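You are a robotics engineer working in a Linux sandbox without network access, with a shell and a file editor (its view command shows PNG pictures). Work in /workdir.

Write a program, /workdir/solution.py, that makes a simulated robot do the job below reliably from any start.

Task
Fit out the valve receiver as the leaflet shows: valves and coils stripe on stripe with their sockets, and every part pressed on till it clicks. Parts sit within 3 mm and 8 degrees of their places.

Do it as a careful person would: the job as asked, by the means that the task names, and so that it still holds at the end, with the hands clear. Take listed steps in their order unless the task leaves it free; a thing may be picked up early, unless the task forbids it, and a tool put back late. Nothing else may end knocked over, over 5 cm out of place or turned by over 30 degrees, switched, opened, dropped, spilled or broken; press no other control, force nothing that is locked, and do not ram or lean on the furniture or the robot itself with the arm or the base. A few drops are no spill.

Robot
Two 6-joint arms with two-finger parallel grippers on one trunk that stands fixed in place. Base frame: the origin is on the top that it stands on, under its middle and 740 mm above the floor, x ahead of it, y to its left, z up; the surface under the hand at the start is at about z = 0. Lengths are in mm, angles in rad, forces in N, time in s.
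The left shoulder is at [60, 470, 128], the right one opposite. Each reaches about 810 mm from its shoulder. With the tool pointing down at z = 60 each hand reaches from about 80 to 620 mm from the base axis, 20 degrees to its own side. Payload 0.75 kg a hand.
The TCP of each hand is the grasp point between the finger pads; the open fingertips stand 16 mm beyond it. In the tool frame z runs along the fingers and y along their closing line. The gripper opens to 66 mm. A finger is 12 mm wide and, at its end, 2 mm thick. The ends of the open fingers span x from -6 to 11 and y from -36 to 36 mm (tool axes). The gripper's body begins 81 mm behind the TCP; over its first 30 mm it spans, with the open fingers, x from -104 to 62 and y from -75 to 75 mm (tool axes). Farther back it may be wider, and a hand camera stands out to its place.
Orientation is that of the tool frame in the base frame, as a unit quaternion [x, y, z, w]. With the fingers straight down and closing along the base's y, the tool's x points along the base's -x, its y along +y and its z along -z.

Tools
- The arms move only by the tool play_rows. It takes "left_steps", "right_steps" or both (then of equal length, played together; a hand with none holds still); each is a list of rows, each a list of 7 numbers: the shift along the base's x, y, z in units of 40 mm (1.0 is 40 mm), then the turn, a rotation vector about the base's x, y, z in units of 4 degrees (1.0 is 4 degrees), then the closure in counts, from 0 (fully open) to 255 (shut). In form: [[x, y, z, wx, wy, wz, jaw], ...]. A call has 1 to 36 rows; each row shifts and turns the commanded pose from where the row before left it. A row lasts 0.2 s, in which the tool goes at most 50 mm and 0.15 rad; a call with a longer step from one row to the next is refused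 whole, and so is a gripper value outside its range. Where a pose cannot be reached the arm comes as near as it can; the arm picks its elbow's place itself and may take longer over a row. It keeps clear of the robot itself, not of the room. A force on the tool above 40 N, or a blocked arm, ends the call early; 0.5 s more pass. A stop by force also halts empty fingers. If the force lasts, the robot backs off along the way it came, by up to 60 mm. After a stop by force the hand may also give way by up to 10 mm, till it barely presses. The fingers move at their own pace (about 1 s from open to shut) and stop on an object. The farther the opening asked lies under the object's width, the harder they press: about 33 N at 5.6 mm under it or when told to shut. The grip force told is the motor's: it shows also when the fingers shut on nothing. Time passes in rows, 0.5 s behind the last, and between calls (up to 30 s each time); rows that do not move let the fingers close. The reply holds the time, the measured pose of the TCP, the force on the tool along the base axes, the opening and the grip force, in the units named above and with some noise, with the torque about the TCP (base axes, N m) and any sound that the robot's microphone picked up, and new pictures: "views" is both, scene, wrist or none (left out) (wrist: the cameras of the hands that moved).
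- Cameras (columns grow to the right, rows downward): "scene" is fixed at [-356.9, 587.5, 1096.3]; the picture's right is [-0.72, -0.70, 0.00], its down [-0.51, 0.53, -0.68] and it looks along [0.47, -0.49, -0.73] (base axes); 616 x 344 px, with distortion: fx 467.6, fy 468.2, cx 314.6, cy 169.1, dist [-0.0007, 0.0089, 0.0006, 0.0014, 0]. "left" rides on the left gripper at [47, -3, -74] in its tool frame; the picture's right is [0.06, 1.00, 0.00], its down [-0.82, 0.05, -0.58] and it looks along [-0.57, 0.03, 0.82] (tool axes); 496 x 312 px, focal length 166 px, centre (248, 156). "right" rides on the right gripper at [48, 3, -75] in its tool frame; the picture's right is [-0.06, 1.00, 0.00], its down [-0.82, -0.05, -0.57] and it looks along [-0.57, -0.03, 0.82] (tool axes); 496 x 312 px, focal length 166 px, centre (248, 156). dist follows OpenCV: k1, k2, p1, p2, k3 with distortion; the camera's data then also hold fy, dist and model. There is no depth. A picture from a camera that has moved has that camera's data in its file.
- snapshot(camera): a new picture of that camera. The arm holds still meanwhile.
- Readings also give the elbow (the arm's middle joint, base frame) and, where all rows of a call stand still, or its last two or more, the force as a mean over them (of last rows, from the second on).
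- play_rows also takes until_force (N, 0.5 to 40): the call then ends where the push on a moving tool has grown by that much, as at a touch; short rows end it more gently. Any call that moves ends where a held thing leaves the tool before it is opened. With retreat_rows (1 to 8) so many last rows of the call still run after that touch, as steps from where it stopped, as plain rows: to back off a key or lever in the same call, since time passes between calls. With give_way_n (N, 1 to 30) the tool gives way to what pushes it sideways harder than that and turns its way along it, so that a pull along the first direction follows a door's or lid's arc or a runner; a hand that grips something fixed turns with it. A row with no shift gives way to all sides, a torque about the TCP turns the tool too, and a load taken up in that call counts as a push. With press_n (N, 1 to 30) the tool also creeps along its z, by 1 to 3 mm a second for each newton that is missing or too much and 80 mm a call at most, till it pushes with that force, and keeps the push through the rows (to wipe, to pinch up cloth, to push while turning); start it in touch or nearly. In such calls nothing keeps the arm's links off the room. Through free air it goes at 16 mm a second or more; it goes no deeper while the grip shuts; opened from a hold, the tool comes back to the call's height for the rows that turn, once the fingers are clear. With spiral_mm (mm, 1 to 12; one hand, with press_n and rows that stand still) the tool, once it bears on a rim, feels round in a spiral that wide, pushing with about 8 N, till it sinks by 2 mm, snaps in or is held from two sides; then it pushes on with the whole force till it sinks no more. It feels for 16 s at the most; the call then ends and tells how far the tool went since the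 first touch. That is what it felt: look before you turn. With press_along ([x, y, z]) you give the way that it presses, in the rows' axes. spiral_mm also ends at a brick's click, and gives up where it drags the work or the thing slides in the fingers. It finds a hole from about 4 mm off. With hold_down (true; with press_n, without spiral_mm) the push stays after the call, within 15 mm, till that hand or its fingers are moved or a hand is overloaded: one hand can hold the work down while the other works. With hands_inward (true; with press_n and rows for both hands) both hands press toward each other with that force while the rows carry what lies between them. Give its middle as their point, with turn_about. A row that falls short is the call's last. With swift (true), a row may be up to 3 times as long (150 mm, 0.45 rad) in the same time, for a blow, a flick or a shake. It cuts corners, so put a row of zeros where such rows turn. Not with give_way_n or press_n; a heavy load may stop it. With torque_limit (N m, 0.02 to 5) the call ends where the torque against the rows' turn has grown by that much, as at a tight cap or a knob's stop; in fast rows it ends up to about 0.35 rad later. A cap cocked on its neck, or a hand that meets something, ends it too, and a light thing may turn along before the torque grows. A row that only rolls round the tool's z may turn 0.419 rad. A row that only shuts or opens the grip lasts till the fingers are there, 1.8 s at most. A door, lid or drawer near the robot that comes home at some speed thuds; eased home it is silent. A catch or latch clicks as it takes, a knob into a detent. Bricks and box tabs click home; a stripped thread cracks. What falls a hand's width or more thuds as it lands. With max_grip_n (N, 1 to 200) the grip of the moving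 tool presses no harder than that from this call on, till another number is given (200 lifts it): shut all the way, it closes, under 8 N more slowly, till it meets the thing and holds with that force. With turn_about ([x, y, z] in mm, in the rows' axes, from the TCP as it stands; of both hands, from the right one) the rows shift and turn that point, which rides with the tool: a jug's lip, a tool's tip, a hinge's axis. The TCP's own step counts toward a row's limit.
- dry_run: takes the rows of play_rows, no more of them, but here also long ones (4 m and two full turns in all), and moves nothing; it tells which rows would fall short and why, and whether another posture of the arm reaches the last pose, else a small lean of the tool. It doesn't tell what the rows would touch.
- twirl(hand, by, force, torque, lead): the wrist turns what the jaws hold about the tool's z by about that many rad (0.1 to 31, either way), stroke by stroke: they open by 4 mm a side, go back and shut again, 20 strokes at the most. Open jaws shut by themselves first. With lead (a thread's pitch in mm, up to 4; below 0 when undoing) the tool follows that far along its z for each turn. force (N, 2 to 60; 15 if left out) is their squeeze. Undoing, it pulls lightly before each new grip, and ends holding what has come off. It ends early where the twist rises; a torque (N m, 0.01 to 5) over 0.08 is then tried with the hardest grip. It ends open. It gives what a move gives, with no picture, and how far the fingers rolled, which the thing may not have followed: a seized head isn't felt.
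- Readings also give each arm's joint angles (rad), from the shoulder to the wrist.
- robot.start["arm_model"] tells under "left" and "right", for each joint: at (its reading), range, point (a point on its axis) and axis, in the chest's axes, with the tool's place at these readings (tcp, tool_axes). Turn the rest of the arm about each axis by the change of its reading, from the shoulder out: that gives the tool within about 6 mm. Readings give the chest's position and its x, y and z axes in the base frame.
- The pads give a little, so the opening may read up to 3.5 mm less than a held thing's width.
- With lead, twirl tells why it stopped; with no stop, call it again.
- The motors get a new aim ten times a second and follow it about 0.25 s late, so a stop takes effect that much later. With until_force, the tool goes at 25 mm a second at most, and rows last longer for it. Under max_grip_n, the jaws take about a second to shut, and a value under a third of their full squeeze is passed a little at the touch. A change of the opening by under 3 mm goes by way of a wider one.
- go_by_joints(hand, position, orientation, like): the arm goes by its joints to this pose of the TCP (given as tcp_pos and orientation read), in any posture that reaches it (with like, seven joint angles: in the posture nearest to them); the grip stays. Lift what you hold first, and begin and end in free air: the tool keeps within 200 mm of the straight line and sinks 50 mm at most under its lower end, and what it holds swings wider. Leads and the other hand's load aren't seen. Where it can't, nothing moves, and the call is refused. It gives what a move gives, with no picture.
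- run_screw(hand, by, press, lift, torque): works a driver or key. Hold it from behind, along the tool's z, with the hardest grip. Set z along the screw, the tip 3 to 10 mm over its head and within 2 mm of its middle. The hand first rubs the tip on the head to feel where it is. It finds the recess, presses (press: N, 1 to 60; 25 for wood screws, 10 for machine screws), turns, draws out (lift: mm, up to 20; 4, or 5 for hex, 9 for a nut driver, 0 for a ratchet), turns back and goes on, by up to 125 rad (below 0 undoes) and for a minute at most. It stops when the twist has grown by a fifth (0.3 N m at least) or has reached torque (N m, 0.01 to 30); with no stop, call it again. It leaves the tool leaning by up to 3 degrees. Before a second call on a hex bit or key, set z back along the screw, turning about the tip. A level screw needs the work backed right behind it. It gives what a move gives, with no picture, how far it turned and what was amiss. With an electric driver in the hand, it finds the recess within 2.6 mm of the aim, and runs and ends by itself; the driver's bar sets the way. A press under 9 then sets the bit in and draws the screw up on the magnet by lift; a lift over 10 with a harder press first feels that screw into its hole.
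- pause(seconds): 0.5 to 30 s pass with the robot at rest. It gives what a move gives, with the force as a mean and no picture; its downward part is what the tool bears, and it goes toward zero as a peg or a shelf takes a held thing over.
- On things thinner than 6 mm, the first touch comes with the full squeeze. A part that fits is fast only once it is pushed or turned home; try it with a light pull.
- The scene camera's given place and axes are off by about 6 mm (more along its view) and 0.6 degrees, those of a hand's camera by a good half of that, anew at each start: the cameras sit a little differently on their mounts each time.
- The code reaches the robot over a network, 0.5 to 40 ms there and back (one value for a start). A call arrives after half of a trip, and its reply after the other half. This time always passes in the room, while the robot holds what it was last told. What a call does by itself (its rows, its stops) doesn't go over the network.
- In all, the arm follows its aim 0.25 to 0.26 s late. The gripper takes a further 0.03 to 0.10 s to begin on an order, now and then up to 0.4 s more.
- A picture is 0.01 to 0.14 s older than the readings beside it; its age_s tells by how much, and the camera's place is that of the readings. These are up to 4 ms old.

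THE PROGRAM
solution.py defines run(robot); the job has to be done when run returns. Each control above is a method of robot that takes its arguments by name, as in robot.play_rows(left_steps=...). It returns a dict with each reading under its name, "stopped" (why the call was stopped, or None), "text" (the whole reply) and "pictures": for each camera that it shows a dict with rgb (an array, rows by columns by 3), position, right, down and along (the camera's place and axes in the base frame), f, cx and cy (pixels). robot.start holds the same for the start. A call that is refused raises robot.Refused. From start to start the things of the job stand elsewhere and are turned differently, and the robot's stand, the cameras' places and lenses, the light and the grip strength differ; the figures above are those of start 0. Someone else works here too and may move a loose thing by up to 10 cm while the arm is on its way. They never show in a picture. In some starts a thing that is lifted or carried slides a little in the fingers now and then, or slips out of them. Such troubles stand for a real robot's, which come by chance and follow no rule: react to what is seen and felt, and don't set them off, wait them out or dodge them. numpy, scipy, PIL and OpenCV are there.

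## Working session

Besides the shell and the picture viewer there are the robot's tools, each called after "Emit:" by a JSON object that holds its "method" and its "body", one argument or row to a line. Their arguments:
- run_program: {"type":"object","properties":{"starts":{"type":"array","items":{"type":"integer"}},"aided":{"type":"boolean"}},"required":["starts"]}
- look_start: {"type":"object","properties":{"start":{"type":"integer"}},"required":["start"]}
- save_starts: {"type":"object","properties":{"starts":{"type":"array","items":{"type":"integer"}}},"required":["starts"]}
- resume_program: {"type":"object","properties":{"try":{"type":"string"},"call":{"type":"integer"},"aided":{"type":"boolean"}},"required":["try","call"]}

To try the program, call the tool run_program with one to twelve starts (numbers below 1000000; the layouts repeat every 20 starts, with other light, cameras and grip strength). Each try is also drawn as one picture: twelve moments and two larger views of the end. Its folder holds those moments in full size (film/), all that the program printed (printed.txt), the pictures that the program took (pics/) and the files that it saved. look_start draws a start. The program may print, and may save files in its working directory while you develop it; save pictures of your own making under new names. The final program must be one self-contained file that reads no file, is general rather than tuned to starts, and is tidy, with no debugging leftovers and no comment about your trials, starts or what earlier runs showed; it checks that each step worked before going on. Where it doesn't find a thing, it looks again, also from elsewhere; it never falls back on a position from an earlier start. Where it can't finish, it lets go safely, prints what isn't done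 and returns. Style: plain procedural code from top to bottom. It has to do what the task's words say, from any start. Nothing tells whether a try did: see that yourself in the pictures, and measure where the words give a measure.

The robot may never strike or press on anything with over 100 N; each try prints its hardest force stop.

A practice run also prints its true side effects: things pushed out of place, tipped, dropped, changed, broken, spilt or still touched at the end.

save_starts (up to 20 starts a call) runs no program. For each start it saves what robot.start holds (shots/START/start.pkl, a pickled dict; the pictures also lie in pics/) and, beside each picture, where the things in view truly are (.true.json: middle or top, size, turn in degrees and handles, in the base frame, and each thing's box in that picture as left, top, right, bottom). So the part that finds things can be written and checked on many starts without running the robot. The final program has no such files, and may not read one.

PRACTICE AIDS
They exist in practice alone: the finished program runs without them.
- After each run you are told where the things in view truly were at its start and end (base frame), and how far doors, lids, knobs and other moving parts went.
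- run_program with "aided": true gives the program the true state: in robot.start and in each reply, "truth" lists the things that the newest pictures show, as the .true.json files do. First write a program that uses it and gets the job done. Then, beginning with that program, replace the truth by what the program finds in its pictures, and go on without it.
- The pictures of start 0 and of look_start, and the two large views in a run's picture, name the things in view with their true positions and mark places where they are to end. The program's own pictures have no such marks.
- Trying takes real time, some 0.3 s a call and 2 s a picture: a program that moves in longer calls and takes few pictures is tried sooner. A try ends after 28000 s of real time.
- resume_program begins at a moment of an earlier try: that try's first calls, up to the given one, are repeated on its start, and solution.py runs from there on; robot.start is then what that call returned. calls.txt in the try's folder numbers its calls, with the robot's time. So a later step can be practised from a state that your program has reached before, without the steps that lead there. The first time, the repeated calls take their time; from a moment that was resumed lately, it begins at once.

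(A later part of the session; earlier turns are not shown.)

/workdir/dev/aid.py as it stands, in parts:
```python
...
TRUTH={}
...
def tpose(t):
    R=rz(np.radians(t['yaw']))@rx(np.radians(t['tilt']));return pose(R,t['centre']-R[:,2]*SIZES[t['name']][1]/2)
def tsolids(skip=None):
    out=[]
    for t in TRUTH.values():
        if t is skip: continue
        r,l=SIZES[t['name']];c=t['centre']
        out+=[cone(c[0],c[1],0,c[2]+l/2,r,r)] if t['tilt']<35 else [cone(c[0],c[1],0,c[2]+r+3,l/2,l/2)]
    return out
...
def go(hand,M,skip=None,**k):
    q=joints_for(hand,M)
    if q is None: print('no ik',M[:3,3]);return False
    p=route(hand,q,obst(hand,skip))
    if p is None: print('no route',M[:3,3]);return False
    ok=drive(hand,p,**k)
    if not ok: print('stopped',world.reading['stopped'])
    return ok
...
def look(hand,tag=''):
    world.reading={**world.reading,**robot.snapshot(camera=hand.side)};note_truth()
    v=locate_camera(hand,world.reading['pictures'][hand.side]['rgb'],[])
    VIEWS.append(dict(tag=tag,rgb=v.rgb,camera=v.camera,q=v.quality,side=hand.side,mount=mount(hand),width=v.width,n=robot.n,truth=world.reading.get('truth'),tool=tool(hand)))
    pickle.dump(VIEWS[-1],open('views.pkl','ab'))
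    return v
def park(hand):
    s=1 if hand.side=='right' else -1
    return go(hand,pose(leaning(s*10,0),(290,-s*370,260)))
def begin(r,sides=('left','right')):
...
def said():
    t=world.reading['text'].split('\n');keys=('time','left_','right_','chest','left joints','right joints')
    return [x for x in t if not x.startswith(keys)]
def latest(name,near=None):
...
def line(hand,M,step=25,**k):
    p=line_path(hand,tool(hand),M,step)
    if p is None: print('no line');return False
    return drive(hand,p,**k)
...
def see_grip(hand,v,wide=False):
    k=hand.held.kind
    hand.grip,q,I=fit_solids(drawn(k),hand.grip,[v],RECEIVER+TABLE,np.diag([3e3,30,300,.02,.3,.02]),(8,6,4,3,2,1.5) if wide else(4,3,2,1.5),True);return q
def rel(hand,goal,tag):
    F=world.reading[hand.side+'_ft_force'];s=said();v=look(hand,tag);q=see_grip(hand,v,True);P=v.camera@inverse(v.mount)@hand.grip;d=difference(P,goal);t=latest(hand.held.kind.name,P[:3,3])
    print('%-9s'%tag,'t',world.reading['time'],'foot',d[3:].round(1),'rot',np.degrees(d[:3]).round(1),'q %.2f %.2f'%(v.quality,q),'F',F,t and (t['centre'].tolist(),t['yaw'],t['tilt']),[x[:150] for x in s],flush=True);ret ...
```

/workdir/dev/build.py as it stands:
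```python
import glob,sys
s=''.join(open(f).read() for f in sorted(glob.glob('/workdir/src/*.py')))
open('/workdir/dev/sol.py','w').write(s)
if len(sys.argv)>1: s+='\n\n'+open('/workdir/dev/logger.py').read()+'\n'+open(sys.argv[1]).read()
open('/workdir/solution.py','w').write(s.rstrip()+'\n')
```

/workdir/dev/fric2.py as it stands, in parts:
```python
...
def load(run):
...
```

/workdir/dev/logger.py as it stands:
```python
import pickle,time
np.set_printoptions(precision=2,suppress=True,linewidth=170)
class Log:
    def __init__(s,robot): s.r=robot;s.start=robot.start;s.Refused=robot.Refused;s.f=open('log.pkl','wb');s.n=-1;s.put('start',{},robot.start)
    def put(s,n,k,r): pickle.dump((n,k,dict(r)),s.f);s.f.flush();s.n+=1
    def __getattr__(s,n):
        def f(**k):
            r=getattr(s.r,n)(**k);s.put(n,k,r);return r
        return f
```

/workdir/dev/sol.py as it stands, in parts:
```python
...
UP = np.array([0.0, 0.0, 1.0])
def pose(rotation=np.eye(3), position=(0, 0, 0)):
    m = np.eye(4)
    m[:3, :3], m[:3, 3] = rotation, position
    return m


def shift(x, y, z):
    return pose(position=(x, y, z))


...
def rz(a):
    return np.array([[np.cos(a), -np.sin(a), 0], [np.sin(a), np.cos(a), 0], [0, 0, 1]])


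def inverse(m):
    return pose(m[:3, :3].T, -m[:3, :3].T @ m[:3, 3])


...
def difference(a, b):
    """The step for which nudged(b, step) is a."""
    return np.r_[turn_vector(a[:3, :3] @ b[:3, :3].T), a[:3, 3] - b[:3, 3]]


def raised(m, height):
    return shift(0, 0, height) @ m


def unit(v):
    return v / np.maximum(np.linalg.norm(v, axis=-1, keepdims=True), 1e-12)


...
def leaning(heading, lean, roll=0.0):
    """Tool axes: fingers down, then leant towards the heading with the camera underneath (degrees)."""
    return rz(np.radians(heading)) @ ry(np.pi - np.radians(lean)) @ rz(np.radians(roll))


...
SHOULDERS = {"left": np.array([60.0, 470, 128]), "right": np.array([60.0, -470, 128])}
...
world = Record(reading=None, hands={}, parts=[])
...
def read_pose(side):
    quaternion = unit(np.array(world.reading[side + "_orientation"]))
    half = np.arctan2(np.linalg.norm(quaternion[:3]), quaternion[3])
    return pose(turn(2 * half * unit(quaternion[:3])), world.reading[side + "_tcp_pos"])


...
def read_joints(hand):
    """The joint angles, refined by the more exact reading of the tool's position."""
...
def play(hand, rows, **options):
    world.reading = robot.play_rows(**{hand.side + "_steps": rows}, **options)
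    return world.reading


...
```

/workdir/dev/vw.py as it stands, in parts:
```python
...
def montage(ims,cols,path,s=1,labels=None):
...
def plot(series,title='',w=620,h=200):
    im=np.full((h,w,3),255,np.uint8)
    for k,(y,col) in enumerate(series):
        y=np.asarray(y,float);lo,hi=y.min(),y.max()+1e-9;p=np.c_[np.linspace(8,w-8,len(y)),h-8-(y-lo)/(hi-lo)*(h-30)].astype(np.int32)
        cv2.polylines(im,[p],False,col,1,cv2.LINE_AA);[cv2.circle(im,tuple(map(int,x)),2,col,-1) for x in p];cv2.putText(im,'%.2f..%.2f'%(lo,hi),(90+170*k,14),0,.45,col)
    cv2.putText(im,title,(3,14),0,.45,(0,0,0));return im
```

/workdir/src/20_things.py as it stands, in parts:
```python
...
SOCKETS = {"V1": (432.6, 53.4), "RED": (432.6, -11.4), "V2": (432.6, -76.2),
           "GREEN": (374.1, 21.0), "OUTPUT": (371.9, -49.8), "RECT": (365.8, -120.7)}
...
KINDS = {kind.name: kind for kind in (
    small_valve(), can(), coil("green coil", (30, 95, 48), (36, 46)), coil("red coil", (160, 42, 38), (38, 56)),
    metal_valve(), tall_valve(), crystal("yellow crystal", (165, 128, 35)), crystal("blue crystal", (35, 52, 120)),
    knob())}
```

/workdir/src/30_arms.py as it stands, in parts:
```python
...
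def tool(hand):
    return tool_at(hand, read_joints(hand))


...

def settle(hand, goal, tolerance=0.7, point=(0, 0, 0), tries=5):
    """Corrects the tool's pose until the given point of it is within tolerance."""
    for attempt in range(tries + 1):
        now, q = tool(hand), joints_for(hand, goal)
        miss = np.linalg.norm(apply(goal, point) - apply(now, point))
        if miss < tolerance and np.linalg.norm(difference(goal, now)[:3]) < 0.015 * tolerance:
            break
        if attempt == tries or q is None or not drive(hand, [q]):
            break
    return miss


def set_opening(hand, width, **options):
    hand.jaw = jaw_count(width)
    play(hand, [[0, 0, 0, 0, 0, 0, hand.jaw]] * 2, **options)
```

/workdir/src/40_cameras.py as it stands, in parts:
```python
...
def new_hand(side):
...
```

View /workdir/v/a.png

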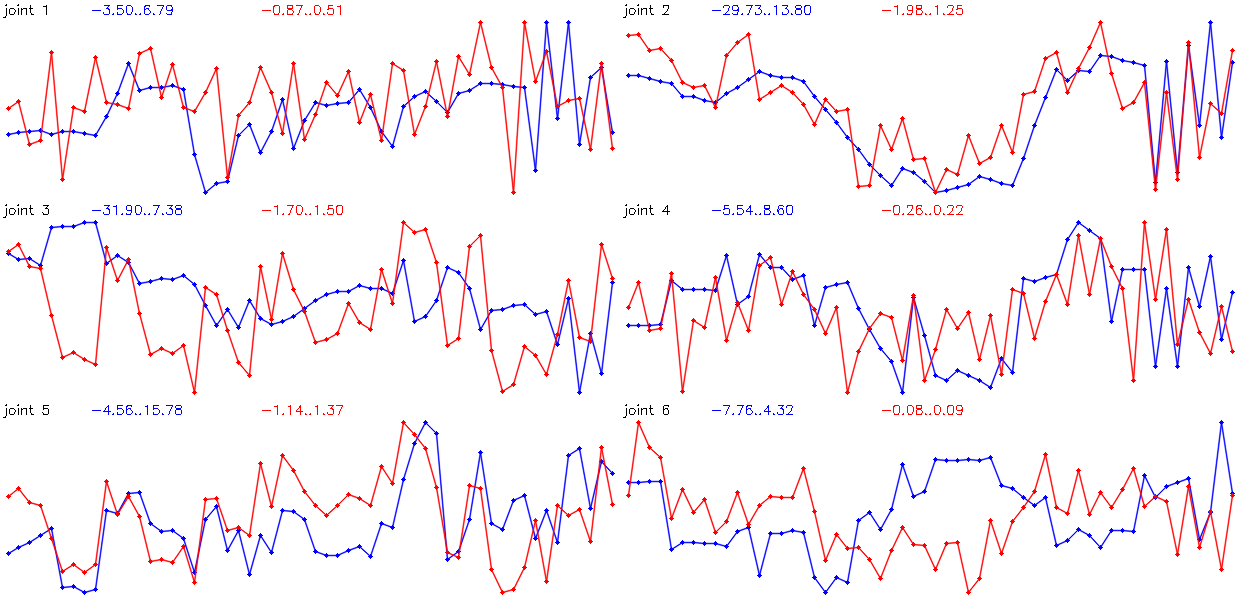

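```bash
cd /workdir; cat > dev/exp2.py <<'E'
exec(open('/workdir/dev/aid.py').read())
def run(r):
    global robot
    robot=Log(r);world.reading=r.start
    for h in SHOULDERS: world.hands[h]=new_hand(h)
    L=world.hands['left'];R=world.hands['right'];park(R)
    go(L,pose(leaning(-50,25),(400,20,160)))
    B=rz(np.radians(-53));out=[]
    def step(rows,tag,rest=1):
        play(L,[[*(B@d)/40,0,0,0,0] for d in np.array(rows,float)]+[[0]*7]*rest)
        out.append((tag,np.sum(rows,0),read_pose('left'),read_joints(L),world.reading['left_ft_force']))
    step([[0,0,-20]],'s')
    for ax,size,n in((0,.6,14),(1,.6,14),(2,-1.5,18)):
        for s in(1,-1):
            for k in range(n): step([np.eye(3)[ax]*s*size],'ax%d'%ax)
    step([[0,0,0]],'d')
    rng=np.random.default_rng(0)
    for k in range(8):
        d=rng.normal(size=3)*10
        step([d,[0,0,0],-d],'pre')
        z=[0,14,14,-12,-12,10,10,-8,-8,6,6,-4,-4,2,0]
        step([[0,0,a] for a in np.diff(z)],'dither')
    for k in range(8):
        d=rng.normal(size=3)*10
        step([d,[0,0,0],-d],'pre')
        step([[0,0,35],[0,0,0]]+[[0,0,-7]]*5,'updown')
    pickle.dump(out,open('out.pkl','wb'))
E
python3 dev/build.py dev/exp2.py
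```

```text
(no output)
```

Emit:
{"method": "run_program", "body": {
  "starts": [2]
}}

```text
start 2: the program ran to its end; ended at 157 s after 128 calls; force stops 0; side effects: none; picture: runs/011_start2/film.png
truly, at the start (base frame, mm): small valve middle [305.0, 188.0, 24.0], turned 71.0 degrees; small valve middle [227.0, 119.0, 24.0], turned 104.0 degrees; tall valve middle [512.0, -55.0, 30.0], turned 97.0 degrees; black metal valve middle [176.0, -136.0, 42.0], turned -115.0 degrees; red coil middle [236.0, -180.0, 24.0], turned -88.0 degrees; green coil middle [420.0, -402.0, 16.0], turned 15.0 degrees; blue crystal middle [247.0, -80.0, 14.0], turned -46.0 degrees; screening can middle [472.0, 191.0, 56.0], turned -90.0 degrees; fluted knob middle [230.0, 54.0, 20.0], turned 1.0 degrees; screening can middle [406.0, 127.0, 56.0], turned 66.0 degrees; fluted knob middle [197.0, 221.0, 15.0], turned 13.0 degrees; receiver chassis middle [374.0, -64.0, 65.0], turned -90.0 degrees; blue work board middle [374.0, -64.0, 13.0], turned -90.0 degrees; receiver leaflet middle [656.0, -56.0, 133.0], turned -89.0 degrees; orange t-shirt middle [278.0, 398.0, 51.0], its own corners (two of the hem, then the upper outer ends) [[279.0, 484.0, 1.0], [250.0, 446.0, 2.0], [187.0, 320.0, 1.0], [207.0, 464.0, 1.0]], the middle of its top edge [241.0, 344.0, 77.0], 11% lying open; folded blue t-shirt middle [582.0, 387.0, 29.0], turned -89.0 degrees
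truly, at the end (base frame, mm): small valve middle [305.0, 188.0, 24.0], turned 71.0 degrees; small valve middle [227.0, 119.0, 24.0], turned 104.0 degrees; tall valve middle [512.0, -55.0, 30.0], turned 97.0 degrees; black metal valve middle [176.0, -136.0, 42.0], turned -115.0 degrees; red coil middle [236.0, -180.0, 24.0], turned -88.0 degrees; green coil middle [420.0, -402.0, 16.0], turned 15.0 degrees; blue crystal middle [247.0, -80.0, 14.0], turned -46.0 degrees; yellow crystal middle [535.0, -301.0, 20.0], turned 95.0 degrees; screening can middle [472.0, 191.0, 56.0], turned -90.0 degrees; fluted knob middle [230.0, 54.0, 20.0], turned 1.0 degrees; screening can middle [406.0, 127.0, 56.0], turned 66.0 degrees; fluted knob middle [197.0, 221.0, 15.0], turned 13.0 degrees; receiver chassis middle [374.0, -64.0, 65.0], turned -90.0 degrees; blue work board middle [374.0, -64.0, 13.0], turned -90.0 degrees; receiver leaflet middle [656.0, -56.0, 133.0], turned -89.0 degrees; green t-shirt middle [329.0, -518.0, 42.0], its own corners (two of the hem, then the upper outer ends) [[293.0, -397.0, 2.0], [195.0, -551.0, 11.0], [265.0, -576.0, 11.0], [343.0, -464.0, 1.0]], the middle of its top edge [277.0, -623.0, 8.0], 12% lying open
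```

```bash
cd /workdir; python3 - <<'E'
import sys,glob;sys.path.insert(0,'/workdir/dev')
from vw import *
from sol import *
np.set_printoptions(precision=1,suppress=True,linewidth=170)
o=pickle.load(open(sorted(glob.glob('runs/*/out.pkl'))[-1],'rb'));B=rz(np.radians(-53))
P=np.array([B.T@(x[2][:3,3]-o[0][2][:3,3]) for x in o]);Q=np.array([x[3]-o[0][3] for x in o])*1e3;C=np.cumsum([x[1] for x in o],0)-o[0][1]
n=[x[0] for x in o].index('d')
montage([plot([(P[:n,j],(255,0,0)),(C[:n,j],(0,0,255))],'RTZ'[j]) for j in range(3)]+[plot([(Q[:n,j],c) for j,c in js],t) for js,t in(([(1,(255,0,0)),(2,(0,160,0)),(4,(0,0,255))],'q2 q3 q5'),([(0,(255,0,0)),(3,(0,160,0)),(5,(0,0,255))],'q1 q4 q6'))]+[plot([(P[:n,j]-C[:n,j],c) for j,c in((0,(255,0,0)),(1,(0,160,0)))],'err R T')],2,'v/a.png')
for t in('pre','dither','updown'):
    i=[k for k,x in enumerate(o) if x[0]==t];print(t,P[i].mean(0),P[i].std(0),'q sd',Q[i].std(0))
E
```

```text
pre [-0.8 -1.6 -9.2] [1.8 0.8 5.1] q sd [ 1.6 12.3  9.8  1.5  4.1  2.3]
dither [-1.2 -1.7 -9.5] [0.7 0.3 2.8] q sd [0.7 5.3 3.4 0.7 1.6 0.8]
updown [ 0.4 -1.3 -2.9] [0.7 0.6 3.1] q sd [1.3 4.8 3.5 0.9 2.7 1.1]
```

View /workdir/v/a.png

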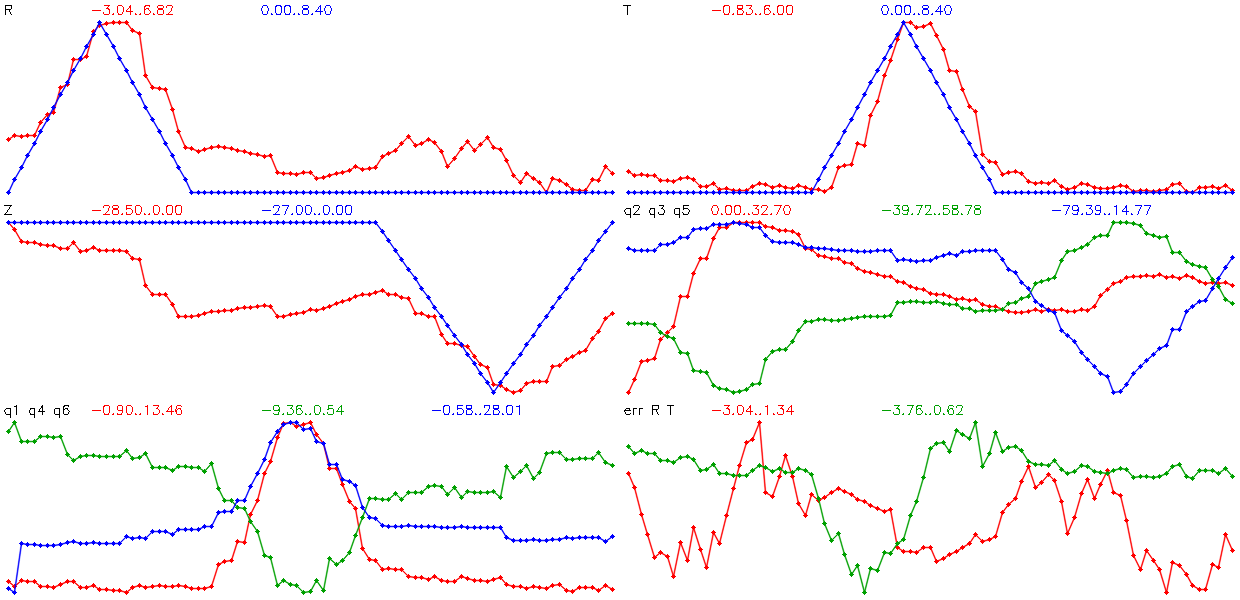

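```bash
cd /workdir
python3 - <<'E'
s=open('/workdir/src/30_arms.py').read()
a=s.index('def settle(');b=s.index('def set_opening')
s=s[:a]+'''def nudge(hand, steps, **options):
    """Plays steps of the tool, each a turn and a shift in the base's axes."""
    return play(hand, [[*step[3:] / 40, *np.degrees(step[:3]) / 4, hand.jaw] for step in steps], **options)


def outward(hand):
    return unit((read_pose(hand.side)[:3, 3] - SHOULDERS[hand.side]) * [1, 1, 0])


def swoop(hand, goal, height=24.0, sway=5.0):
    """Rises and comes down again on goal. Coming the same way each time, the joints' friction repeats itself."""
    change = difference(goal, tool(hand))
    rise, aside = np.r_[0, 0, 0, UP * height], np.r_[0, 0, 0, np.cross(UP, outward(hand)) * sway]
    count = int(max(np.linalg.norm(change[:3]) / 0.12, np.linalg.norm(change[3:]) / 30)) + 1
    nudge(hand, [rise] + [(change + aside) / count] * count + [-aside - rise / 4] + [-rise / 4] * 3 + [0 * rise])


'''+s[b:]
open('/workdir/src/30_arms.py','w').write(s)
s=open('/workdir/dev/aid.py').read()
s=s.replace("if t is skip: continue","if t is skip or any(h.held and h.held.kind.name==t['name'] and np.linalg.norm(tool(h)[:3,3]-t['centre'])<120 for h in world.hands.values()): continue")
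s=s.replace("return [x for x in t if not x.startswith(keys)]","return [x[:70] for x in t if not x.startswith(keys+('stops so','taken'))]")
open('/workdir/dev/aid.py','w').write(s)
E
cat > dev/exp3.py <<'E'
exec(open('/workdir/dev/aid.py').read())
def kin(hand,goal):
    d=difference(tool(hand)@hand.grip,goal);return np.r_[np.degrees(d[:3]),d[3:]]
def run(r):
    L,R=begin(r,('right',));hand=R;name='black metal valve'
    t=[t for t in TRUTH.values() if t['name']==name][0];P=tpose(t)
    goal=pose(rz(-np.pi/2),(*SOCKETS['RECT'],61))
    G=inverse(goal)@pose(leaning(30,25),(*SOCKETS['RECT'],61+24))@shift(-4,0,-13)
    M=P@G
    go(hand,raised(M,85));line(hand,raised(M,20));swoop(hand,raised(M,10));swoop(hand,M);print('grasp miss',difference(tool(hand),M)[3:]);M=tool(hand)
    set_opening(hand,0);hand.held=Record(kind=KINDS[name]);hand.grip=inverse(M)@P
    line(hand,raised(M,70));see_grip(hand,look(hand),True)
    assert go(hand,raised(goal,60)@G,skip=t);line(hand,raised(goal,30)@G);rel(hand,goal,'above')
    for dx,dy,dyaw in((0,0,0),(1.5,0,0),(-1.5,0,0),(0,2.5,0),(0,0,5),(0,0,10),(-3.5,0,0),(0,0,-20),(0,-5,0)):
        print('--- variant',dx,dy,dyaw);aim=shift(dx,dy,19)@goal@pose(rz(np.radians(dyaw)));e=[]
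        for k in range(6):
            swoop(hand,raised(aim,5*(k==0))@inverse(hand.grip))
            if k<2: see_grip(hand,look(hand))
            d=kin(hand,aim);e.append(d[3:].round(1).tolist())
            if k and np.hypot(*d[3:5])<.7 and abs(d[5])<5: break
        print(e);d=rel(hand,goal,'hover')
        nudge(hand,[np.r_[0,0,0,0,0,-(d[5]+1)/5]]*5+[np.zeros(6)]);d=rel(hand,goal,'down')
        for k in range(4):
            if d[5]>10.5 and k: break
            nudge(hand,[np.r_[0,0,0,-UP*2.5-outward(hand)*.7]]*2+[np.zeros(6)]);h=world.reading.get('heard');d=rel(hand,goal,'push')
            if h: break
        for k in range(6):
            nudge(hand,[np.r_[0,0,0,UP*4+outward(hand)*(1 if k else 0)]]*3)
            if kin(hand,goal)[5]>15: break
        else: print('stuck');break
        line(hand,raised(goal,30)@inverse(hand.grip));rel(hand,goal,'out')
    set_opening(hand,50);line(hand,raised(tool(hand),70))
E
python3 dev/build.py dev/exp3.py
```

```text
(no output)
```

Emit:
{"method": "run_program", "body": {
  "starts": [2],
  "aided": true
}}

```text
start 2: the program ran to its end; ended at 194 s after 202 calls; force stops 0; side effects: none; picture: runs/012_start2/film.png
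truly, at the start (base frame, mm): small valve middle [305.0, 188.0, 24.0], turned 71.0 degrees; small valve middle [227.0, 119.0, 24.0], turned 104.0 degrees; tall valve middle [512.0, -55.0, 30.0], turned 97.0 degrees; black metal valve middle [176.0, -136.0, 42.0], turned -115.0 degrees; red coil middle [236.0, -180.0, 24.0], turned -88.0 degrees; green coil middle [420.0, -402.0, 16.0], turned 15.0 degrees; blue crystal middle [247.0, -80.0, 14.0], turned -46.0 degrees; screening can middle [472.0, 191.0, 56.0], turned -90.0 degrees; fluted knob middle [230.0, 54.0, 20.0], turned 1.0 degrees; screening can middle [406.0, 127.0, 56.0], turned 66.0 degrees; fluted knob middle [197.0, 221.0, 15.0], turned 13.0 degrees; receiver chassis middle [374.0, -64.0, 65.0], turned -90.0 degrees; blue work board middle [374.0, -64.0, 13.0], turned -90.0 degrees; receiver leaflet middle [656.0, -56.0, 133.0], turned -89.0 degrees; orange t-shirt middle [278.0, 398.0, 51.0], its own corners (two of the hem, then the upper outer ends) [[279.0, 484.0, 1.0], [250.0, 446.0, 2.0], [187.0, 320.0, 1.0], [207.0, 464.0, 1.0]], the middle of its top edge [241.0, 344.0, 77.0], 11% lying open; folded blue t-shirt middle [582.0, 387.0, 29.0], turned -89.0 degrees
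truly, at the end (base frame, mm): small valve middle [305.0, 188.0, 24.0], turned 71.0 degrees; small valve middle [227.0, 119.0, 24.0], turned 104.0 degrees; tall valve middle [513.0, -54.0, 30.0], turned 97.0 degrees; black metal valve middle [325.0, -139.0, 82.0], turned -52.0 degrees; red coil middle [236.0, -180.0, 24.0], turned -88.0 degrees; green coil middle [420.0, -402.0, 16.0], turned 15.0 degrees; blue crystal middle [247.0, -80.0, 14.0], turned -46.0 degrees; screening can middle [472.0, 192.0, 56.0], turned -90.0 degrees; fluted knob middle [230.0, 54.0, 20.0], turned 1.0 degrees; screening can middle [406.0, 127.0, 56.0], turned 66.0 degrees; fluted knob middle [197.0, 222.0, 15.0], turned 14.0 degrees; receiver chassis middle [374.0, -63.0, 65.0], turned -90.0 degrees; blue work board middle [374.0, -64.0, 13.0], turned -90.0 degrees; orange t-shirt middle [278.0, 398.0, 51.0], its own corners (two of the hem, then the upper outer ends) [[279.0, 484.0, 1.0], [250.0, 446.0, 2.0], [187.0, 320.0, 1.0], [207.0, 464.0, 1.0]], the middle of its top edge [241.0, 344.0, 77.0], 11% lying open; receiver leaflet middle [656.0, -56.0, 133.0], turned -89.0 degrees; folded blue t-shirt middle [582.0, 387.0, 29.0], turned -89.0 degrees
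], -78.0, 2) []
push      t 139.0 foot [ 1.1  0.9 11.7] rot [-2.7  3.7 10.8] q 0.42 0.45 F [-7.1, -9.1, 21.7] ([370.0, -116.0, 114.0], -78.0, 7) []
out       t 143.5 foot [ 4.4  2.  29.7] rot [ 0.   0.6 -0.4] q 0.38 0.47 F [4.3, 5.3, -0.4] ([371.0, -117.0, 133.0], -89.0, 3) []
--- variant -3.5 0 0
[[-1.0, 1.2, 15.1], [0.1, 0.6, -0.0]]
hover     t 147.5 foot [-3.7  0.5 18.6] rot [-0.2  0.3  0.3] q 0.37 0.46 F [0.6, 1.2, 2.1] ([363.0, -118.0, 121.0], -88.0, 3) []
down      t 149.3 foot [-0.8  2.8 14.4] rot [-3.4  5.9  0.3] q 0.38 0.40 F [-1.8, -3.9, 17.3] ([369.0, -114.0, 117.0], -87.0, 10) []
push      t 150.5 foot [-1.3  1.9 14.8] rot [-5.7  9.8 -0.1] q 0.37 0.42 F [-0.5, -1.7, 18.6] ([371.0, -114.0, 116.0], -87.0, 12) []
out       t 153.9 foot [-3.1  0.4 23.5] rot [-0.6  1.7 -0.4] q 0.33 0.39 F [3.2, 5.8, -1.7] ([364.0, -118.0, 125.0], -88.0, 1) []
--- variant 0 0 -20
[[1.6, 3.3, 18.9], [-0.5, -0.6, -1.1], [0.9, -0.8, -0.7], [-0.2, 1.3, -0.6], [0.7, 0.8, 0.4], [0.5, -0.9, 0.2]]
hover     t 166.1 foot [ 0.3 -1.4 19.8] rot [ -0.3   0.3 -20. ] q 0.37 0.40 F [0.1, 0.7, 2.1] ([367.0, -121.0, 121.0], -109.0, 0) []
down      t 167.9 foot [-1.  -0.6 11.5] rot [ -1.4   3.1 -19.4] q 0.35 0.41 F [-7.2, -5.2, 17.9] ([368.0, -119.0, 113.0], -108.0, 2) []
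push      t 169.1 foot [-1.4 -0.6 11.6] rot [ -1.6   4.  -19.3] q 0.36 0.43 F [-6.2, -4.7, 22.9] ([369.0, -119.0, 114.0], -108.0, 2) []
out       t 173.8 foot [ 8.4  2.8 34.6] rot [ 4.3 -3.8 -2. ] q 0.27 0.38 F [2.7, 5.8, -2.0] ([371.0, -120.0, 137.0], -89.0, 6) []
--- variant 0 -5 0
[[2.3, -0.8, 15.8], [0.4, 0.3, -1.9]]
hover     t 177.8 foot [ 0.4 -4.7 16.8] rot [ 0.6 -1.3  0.5] q 0.36 0.36 F [-0.3, 1.0, 2.0] ([365.0, -125.0, 119.0], -88.0, 0) []
down      t 179.7 foot [ 0.5 -3.  15.2] rot [-1.1  1.2  1.3] q 0.34 0.40 F [-4.0, -3.5, 16.1] ([368.0, -121.0, 117.0], -87.0, 0) []
push      t 180.8 foot [-2.7 -2.3  5.8] rot [-2.4  4.6  1.2] q 0.15 0.46 F [7.2, 8.4, 6.9] ([367.0, -119.0, 107.0], -88.0, 1) []
push      t 182.0 foot [-3.2 -2.3  5. ] rot [-1.7  3.6  1.3] q 0.32 0.46 F [3.3, 5.6, 12.9] ([367.0, -119.0, 107.0], -88.0, 1) []
push      t 183.2 foot [-3.1 -2.2  4.9] rot [-1.3  3.1  1.4] q 0.35 0.45 F [1.5, 3.7, 17.4] ([367.0, -120.0, 107.0], -88.0, 1) []
push      t 184.4 foot [-2.9 -2.3  4.8] rot [-1.   2.7  1.4] q 0.30 0.45 F [0.9, 0.9, 20.8] ([367.0, -120.0, 107.0], -88.0, 1) []
out       t 191.0 foot [ 9.4  9.8 32.5] rot [  6.2 -10.6  -1.2] q 0.28 0.35 F [0.2, 0.8, 1.6] ([365.0, -116.0, 134.0], -90.0, 18) []
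```

```bash
cd /workdir; head -44 runs/012_start2/printed.txt | sed 's/ t [0-9.]* / /; s/q 0\.[0-9]* 0\.[0-9]* //; s/  */ /g' | cut -c1-170
```

```text
grasp miss [-1.18 0.05 0.42]
above foot [-3.9 2.4 34.2] rot [ 1.4 -1.9 0. ] F [0.3, 1.2, 2.8] ([362.0, -116.0, 135.0], -90.0, 0) []
--- variant 0 0 0
[[-0.5, 1.3, 4.5], [0.6, 0.3, 0.5]]
hover foot [ 1. 0.9 19.3] rot [-0.2 0.1 -0.3] F [0.8, 0.4, 2.0] ([368.0, -117.0, 120.0], -90.0, 2) []
down foot [-1.1 -2. 5.3] rot [-3.3 5.2 -0.5] F [-2.5, -3.9, 11.1] ([370.0, -117.0, 106.0], -90.0, 7) []
push foot [-0.9 -2.1 4.4] rot [-2.8 4.7 -0.6] F [-2.4, -3.4, 14.6] ([370.0, -118.0, 105.0], -90.0, 7) []
push foot [-0.5 -1.2 2.9] rot [-2.2 4.3 -0.7] F [-4.4, -5.2, 18.5] ([369.0, -118.0, 104.0], -90.0, 6) []
push foot [-0.7 -1. 2.5] rot [-2.1 4.4 -0.6] F [-8.4, -8.4, 26.4] ([369.0, -118.0, 104.0], -90.0, 6) []
push foot [-0.5 -0.8 1.9] rot [-1.5 3.1 -0.3] F [-9.9, -10.3, 30.8] ([368.0, -118.0, 104.0], -90.0, 4) []
out foot [ 5.2 7.4 43.8] rot [ 4. -4.9 0.3] F [4.0, 5.6, 0.3] ([369.0, -115.0, 146.0], -89.0, 5) []
--- variant 1.5 0 0
[[-1.7, 3.0, 15.1], [-0.2, 0.1, 1.2]]
hover foot [ 1.6 0.7 20.2] rot [-1. 0.7 -0.1] F [0.4, 1.1, 1.9] ([369.0, -118.0, 122.0], -89.0, 2) []
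down foot [-0.3 -0.4 5.3] rot [-3.5 5.3 -0. ] F [-1.7, -1.7, 9.5] ([370.0, -117.0, 107.0], -89.0, 8) []
push foot [-0.4 -0.4 4.4] rot [-3.1 5. 0.1] F [-1.5, -2.1, 15.2] ([370.0, -117.0, 106.0], -89.0, 7) []
push foot [-0.2 -0.1 3.1] rot [-2.4 4.5 0.1] F [-5.1, -4.1, 20.2] ([370.0, -117.0, 105.0], -89.0, 7) []
push foot [-0.2 0. 2.3] rot [-2.4 4. 0.4] F [-7.5, -7.2, 25.7] ([369.0, -117.0, 104.0], -89.0, 6) []
push foot [-0.6 -0.3 1.8] rot [-2.1 2.9 0.5] F [-7.1, -7.7, 30.7] ([368.0, -118.0, 104.0], -89.0, 4) []
out foot [ 6.8 3.7 28.8] rot [ 4. -5.6 -0.8] F [4.3, 6.0, 0.1] ([369.0, -118.0, 131.0], -90.0, 5) []
--- variant -1.5 0 0
[[0.1, 0.7, 15.9], [-1.0, -2.5, -2.4], [1.5, 0.9, 1.4], [-1.7, 1.2, 0.0], [-0.5, -1.7, -0.8], [0.2, 0.6, -0.0]]
hover foot [-1. 1.3 19.1] rot [ 0.2 -0.3 0.1] F [0.3, 0.7, 3.2] ([366.0, -118.0, 121.0], -89.0, 1) []
down foot [-0.2 0.1 2.2] rot [ 0.1 -0.1 0.1] F [-0.7, -0.6, 6.4] ([367.0, -119.0, 104.0], -89.0, 1) []
push foot [0.1 0.3 1.7] rot [ 0.4 -0.7 0.7] F [-2.6, -3.9, 15.3] ([367.0, -119.0, 104.0], -89.0, 0) []
push foot [-2.7 -1.7 1.2] rot [-1. 1.4 1.4] F [-5.3, -4.8, 20.4] ([366.0, -119.0, 104.0], -88.0, 0) []
push foot [-2.8 -1.9 1.2] rot [-1.1 1.5 1.6] F [-8.0, -8.7, 28.1] ([366.0, -119.0, 103.0], -88.0, 0) []
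push foot [-2.6 -1.8 1.1] rot [-1.1 1.3 1.4] F [-9.6, -9.0, 34.1] ([366.0, -119.0, 103.0], -88.0, 0) []
out foot [ 6.6 4.3 33.3] rot [ 2.6 -3. -0.8] F [5.4, 5.3, -0.4] ([371.0, -117.0, 136.0], -90.0, 2) []
--- variant 0 2.5 0
[[-0.3, 0.5, 14.2], [0.8, 1.0, 0.1], [-0.7, 0.5, -0.1], [0.3, -1.4, -0.0], [-0.8, 1.5, 1.3], [-1.3, -1.8, -3.4]]
hover foot [-2.1 0.5 15.3] rot [-0.8 0.9 -0.2] F [1.1, 2.9, 1.4] ([366.0, -118.0, 117.0], -89.0, 2) []
down foot [-0.3 -0.3 6.6] rot [-4. 6.4 0. ] F [-2.3, -3.1, 9.6] ([371.0, -116.0, 108.0], -89.0, 9) []
push foot [-0.4 -0.3 5.7] rot [-3.7 6.3 0.1] F [-3.9, -4.6, 16.4] ([371.0, -117.0, 107.0], -89.0, 9) []
push foot [-0.4 -0.2 4.9] rot [-3.2 5.9 0.2] F [-5.2, -4.1, 18.2] ([371.0, -117.0, 107.0], -89.0, 8) []
push foot [-0.5 -0.2 4.2] rot [-3.3 5.3 0.4] F [-5.7, -7.4, 24.6] ([370.0, -117.0, 106.0], -89.0, 7) []
push foot [-0.3 -0. 3.5] rot [-3.1 4.5 0.7] F [-7.1, -8.3, 31.3] ([370.0, -117.0, 105.0], -89.0, 7) []
out foot [ 4.3 3.4 29.6] rot [ 4.4 -5.4 -0.6] F [3.2, 5.0, -0.6] ([367.0, -119.0, 132.0], -90.0, 5) []
--- variant 0 0 5
[[0.1, -1.2, 14.4], [-1.7, -0.1, -0.6], [-0.4, 0.9, -1.5], [3.5, -0.2, 2.8], [-2.7, 0.4, -1.5], [0.0, -0.4, 0.1]]
hover foot [ 0. -0.2 19.3] rot [ 0.1 -0.2 5.4] F [-0.4, 0.8, 2.1] ([367.0, -119.0, 121.0], -84.0, 1) []
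down foot [ 0.3 0.5 11.6] rot [-0.8 0.9 6. ] F [-7.0, -6.0, 21.2] ([368.0, -118.0, 113.0], -84.0, 2) []
push foot [ 0.8 0.4 11.8] rot [-2.5 2.9 5.7] F [-5.1, -6.1, 22.7] ([370.0, -116.0, 114.0], -83.0, 5) []
out foot [ 3.2 3.1 27.7] rot [ 1.9 -2.2 -0. ] F [4.4, 5.0, -1.0] ([368.0, -117.0, 129.0], -88.0, 1) []
```

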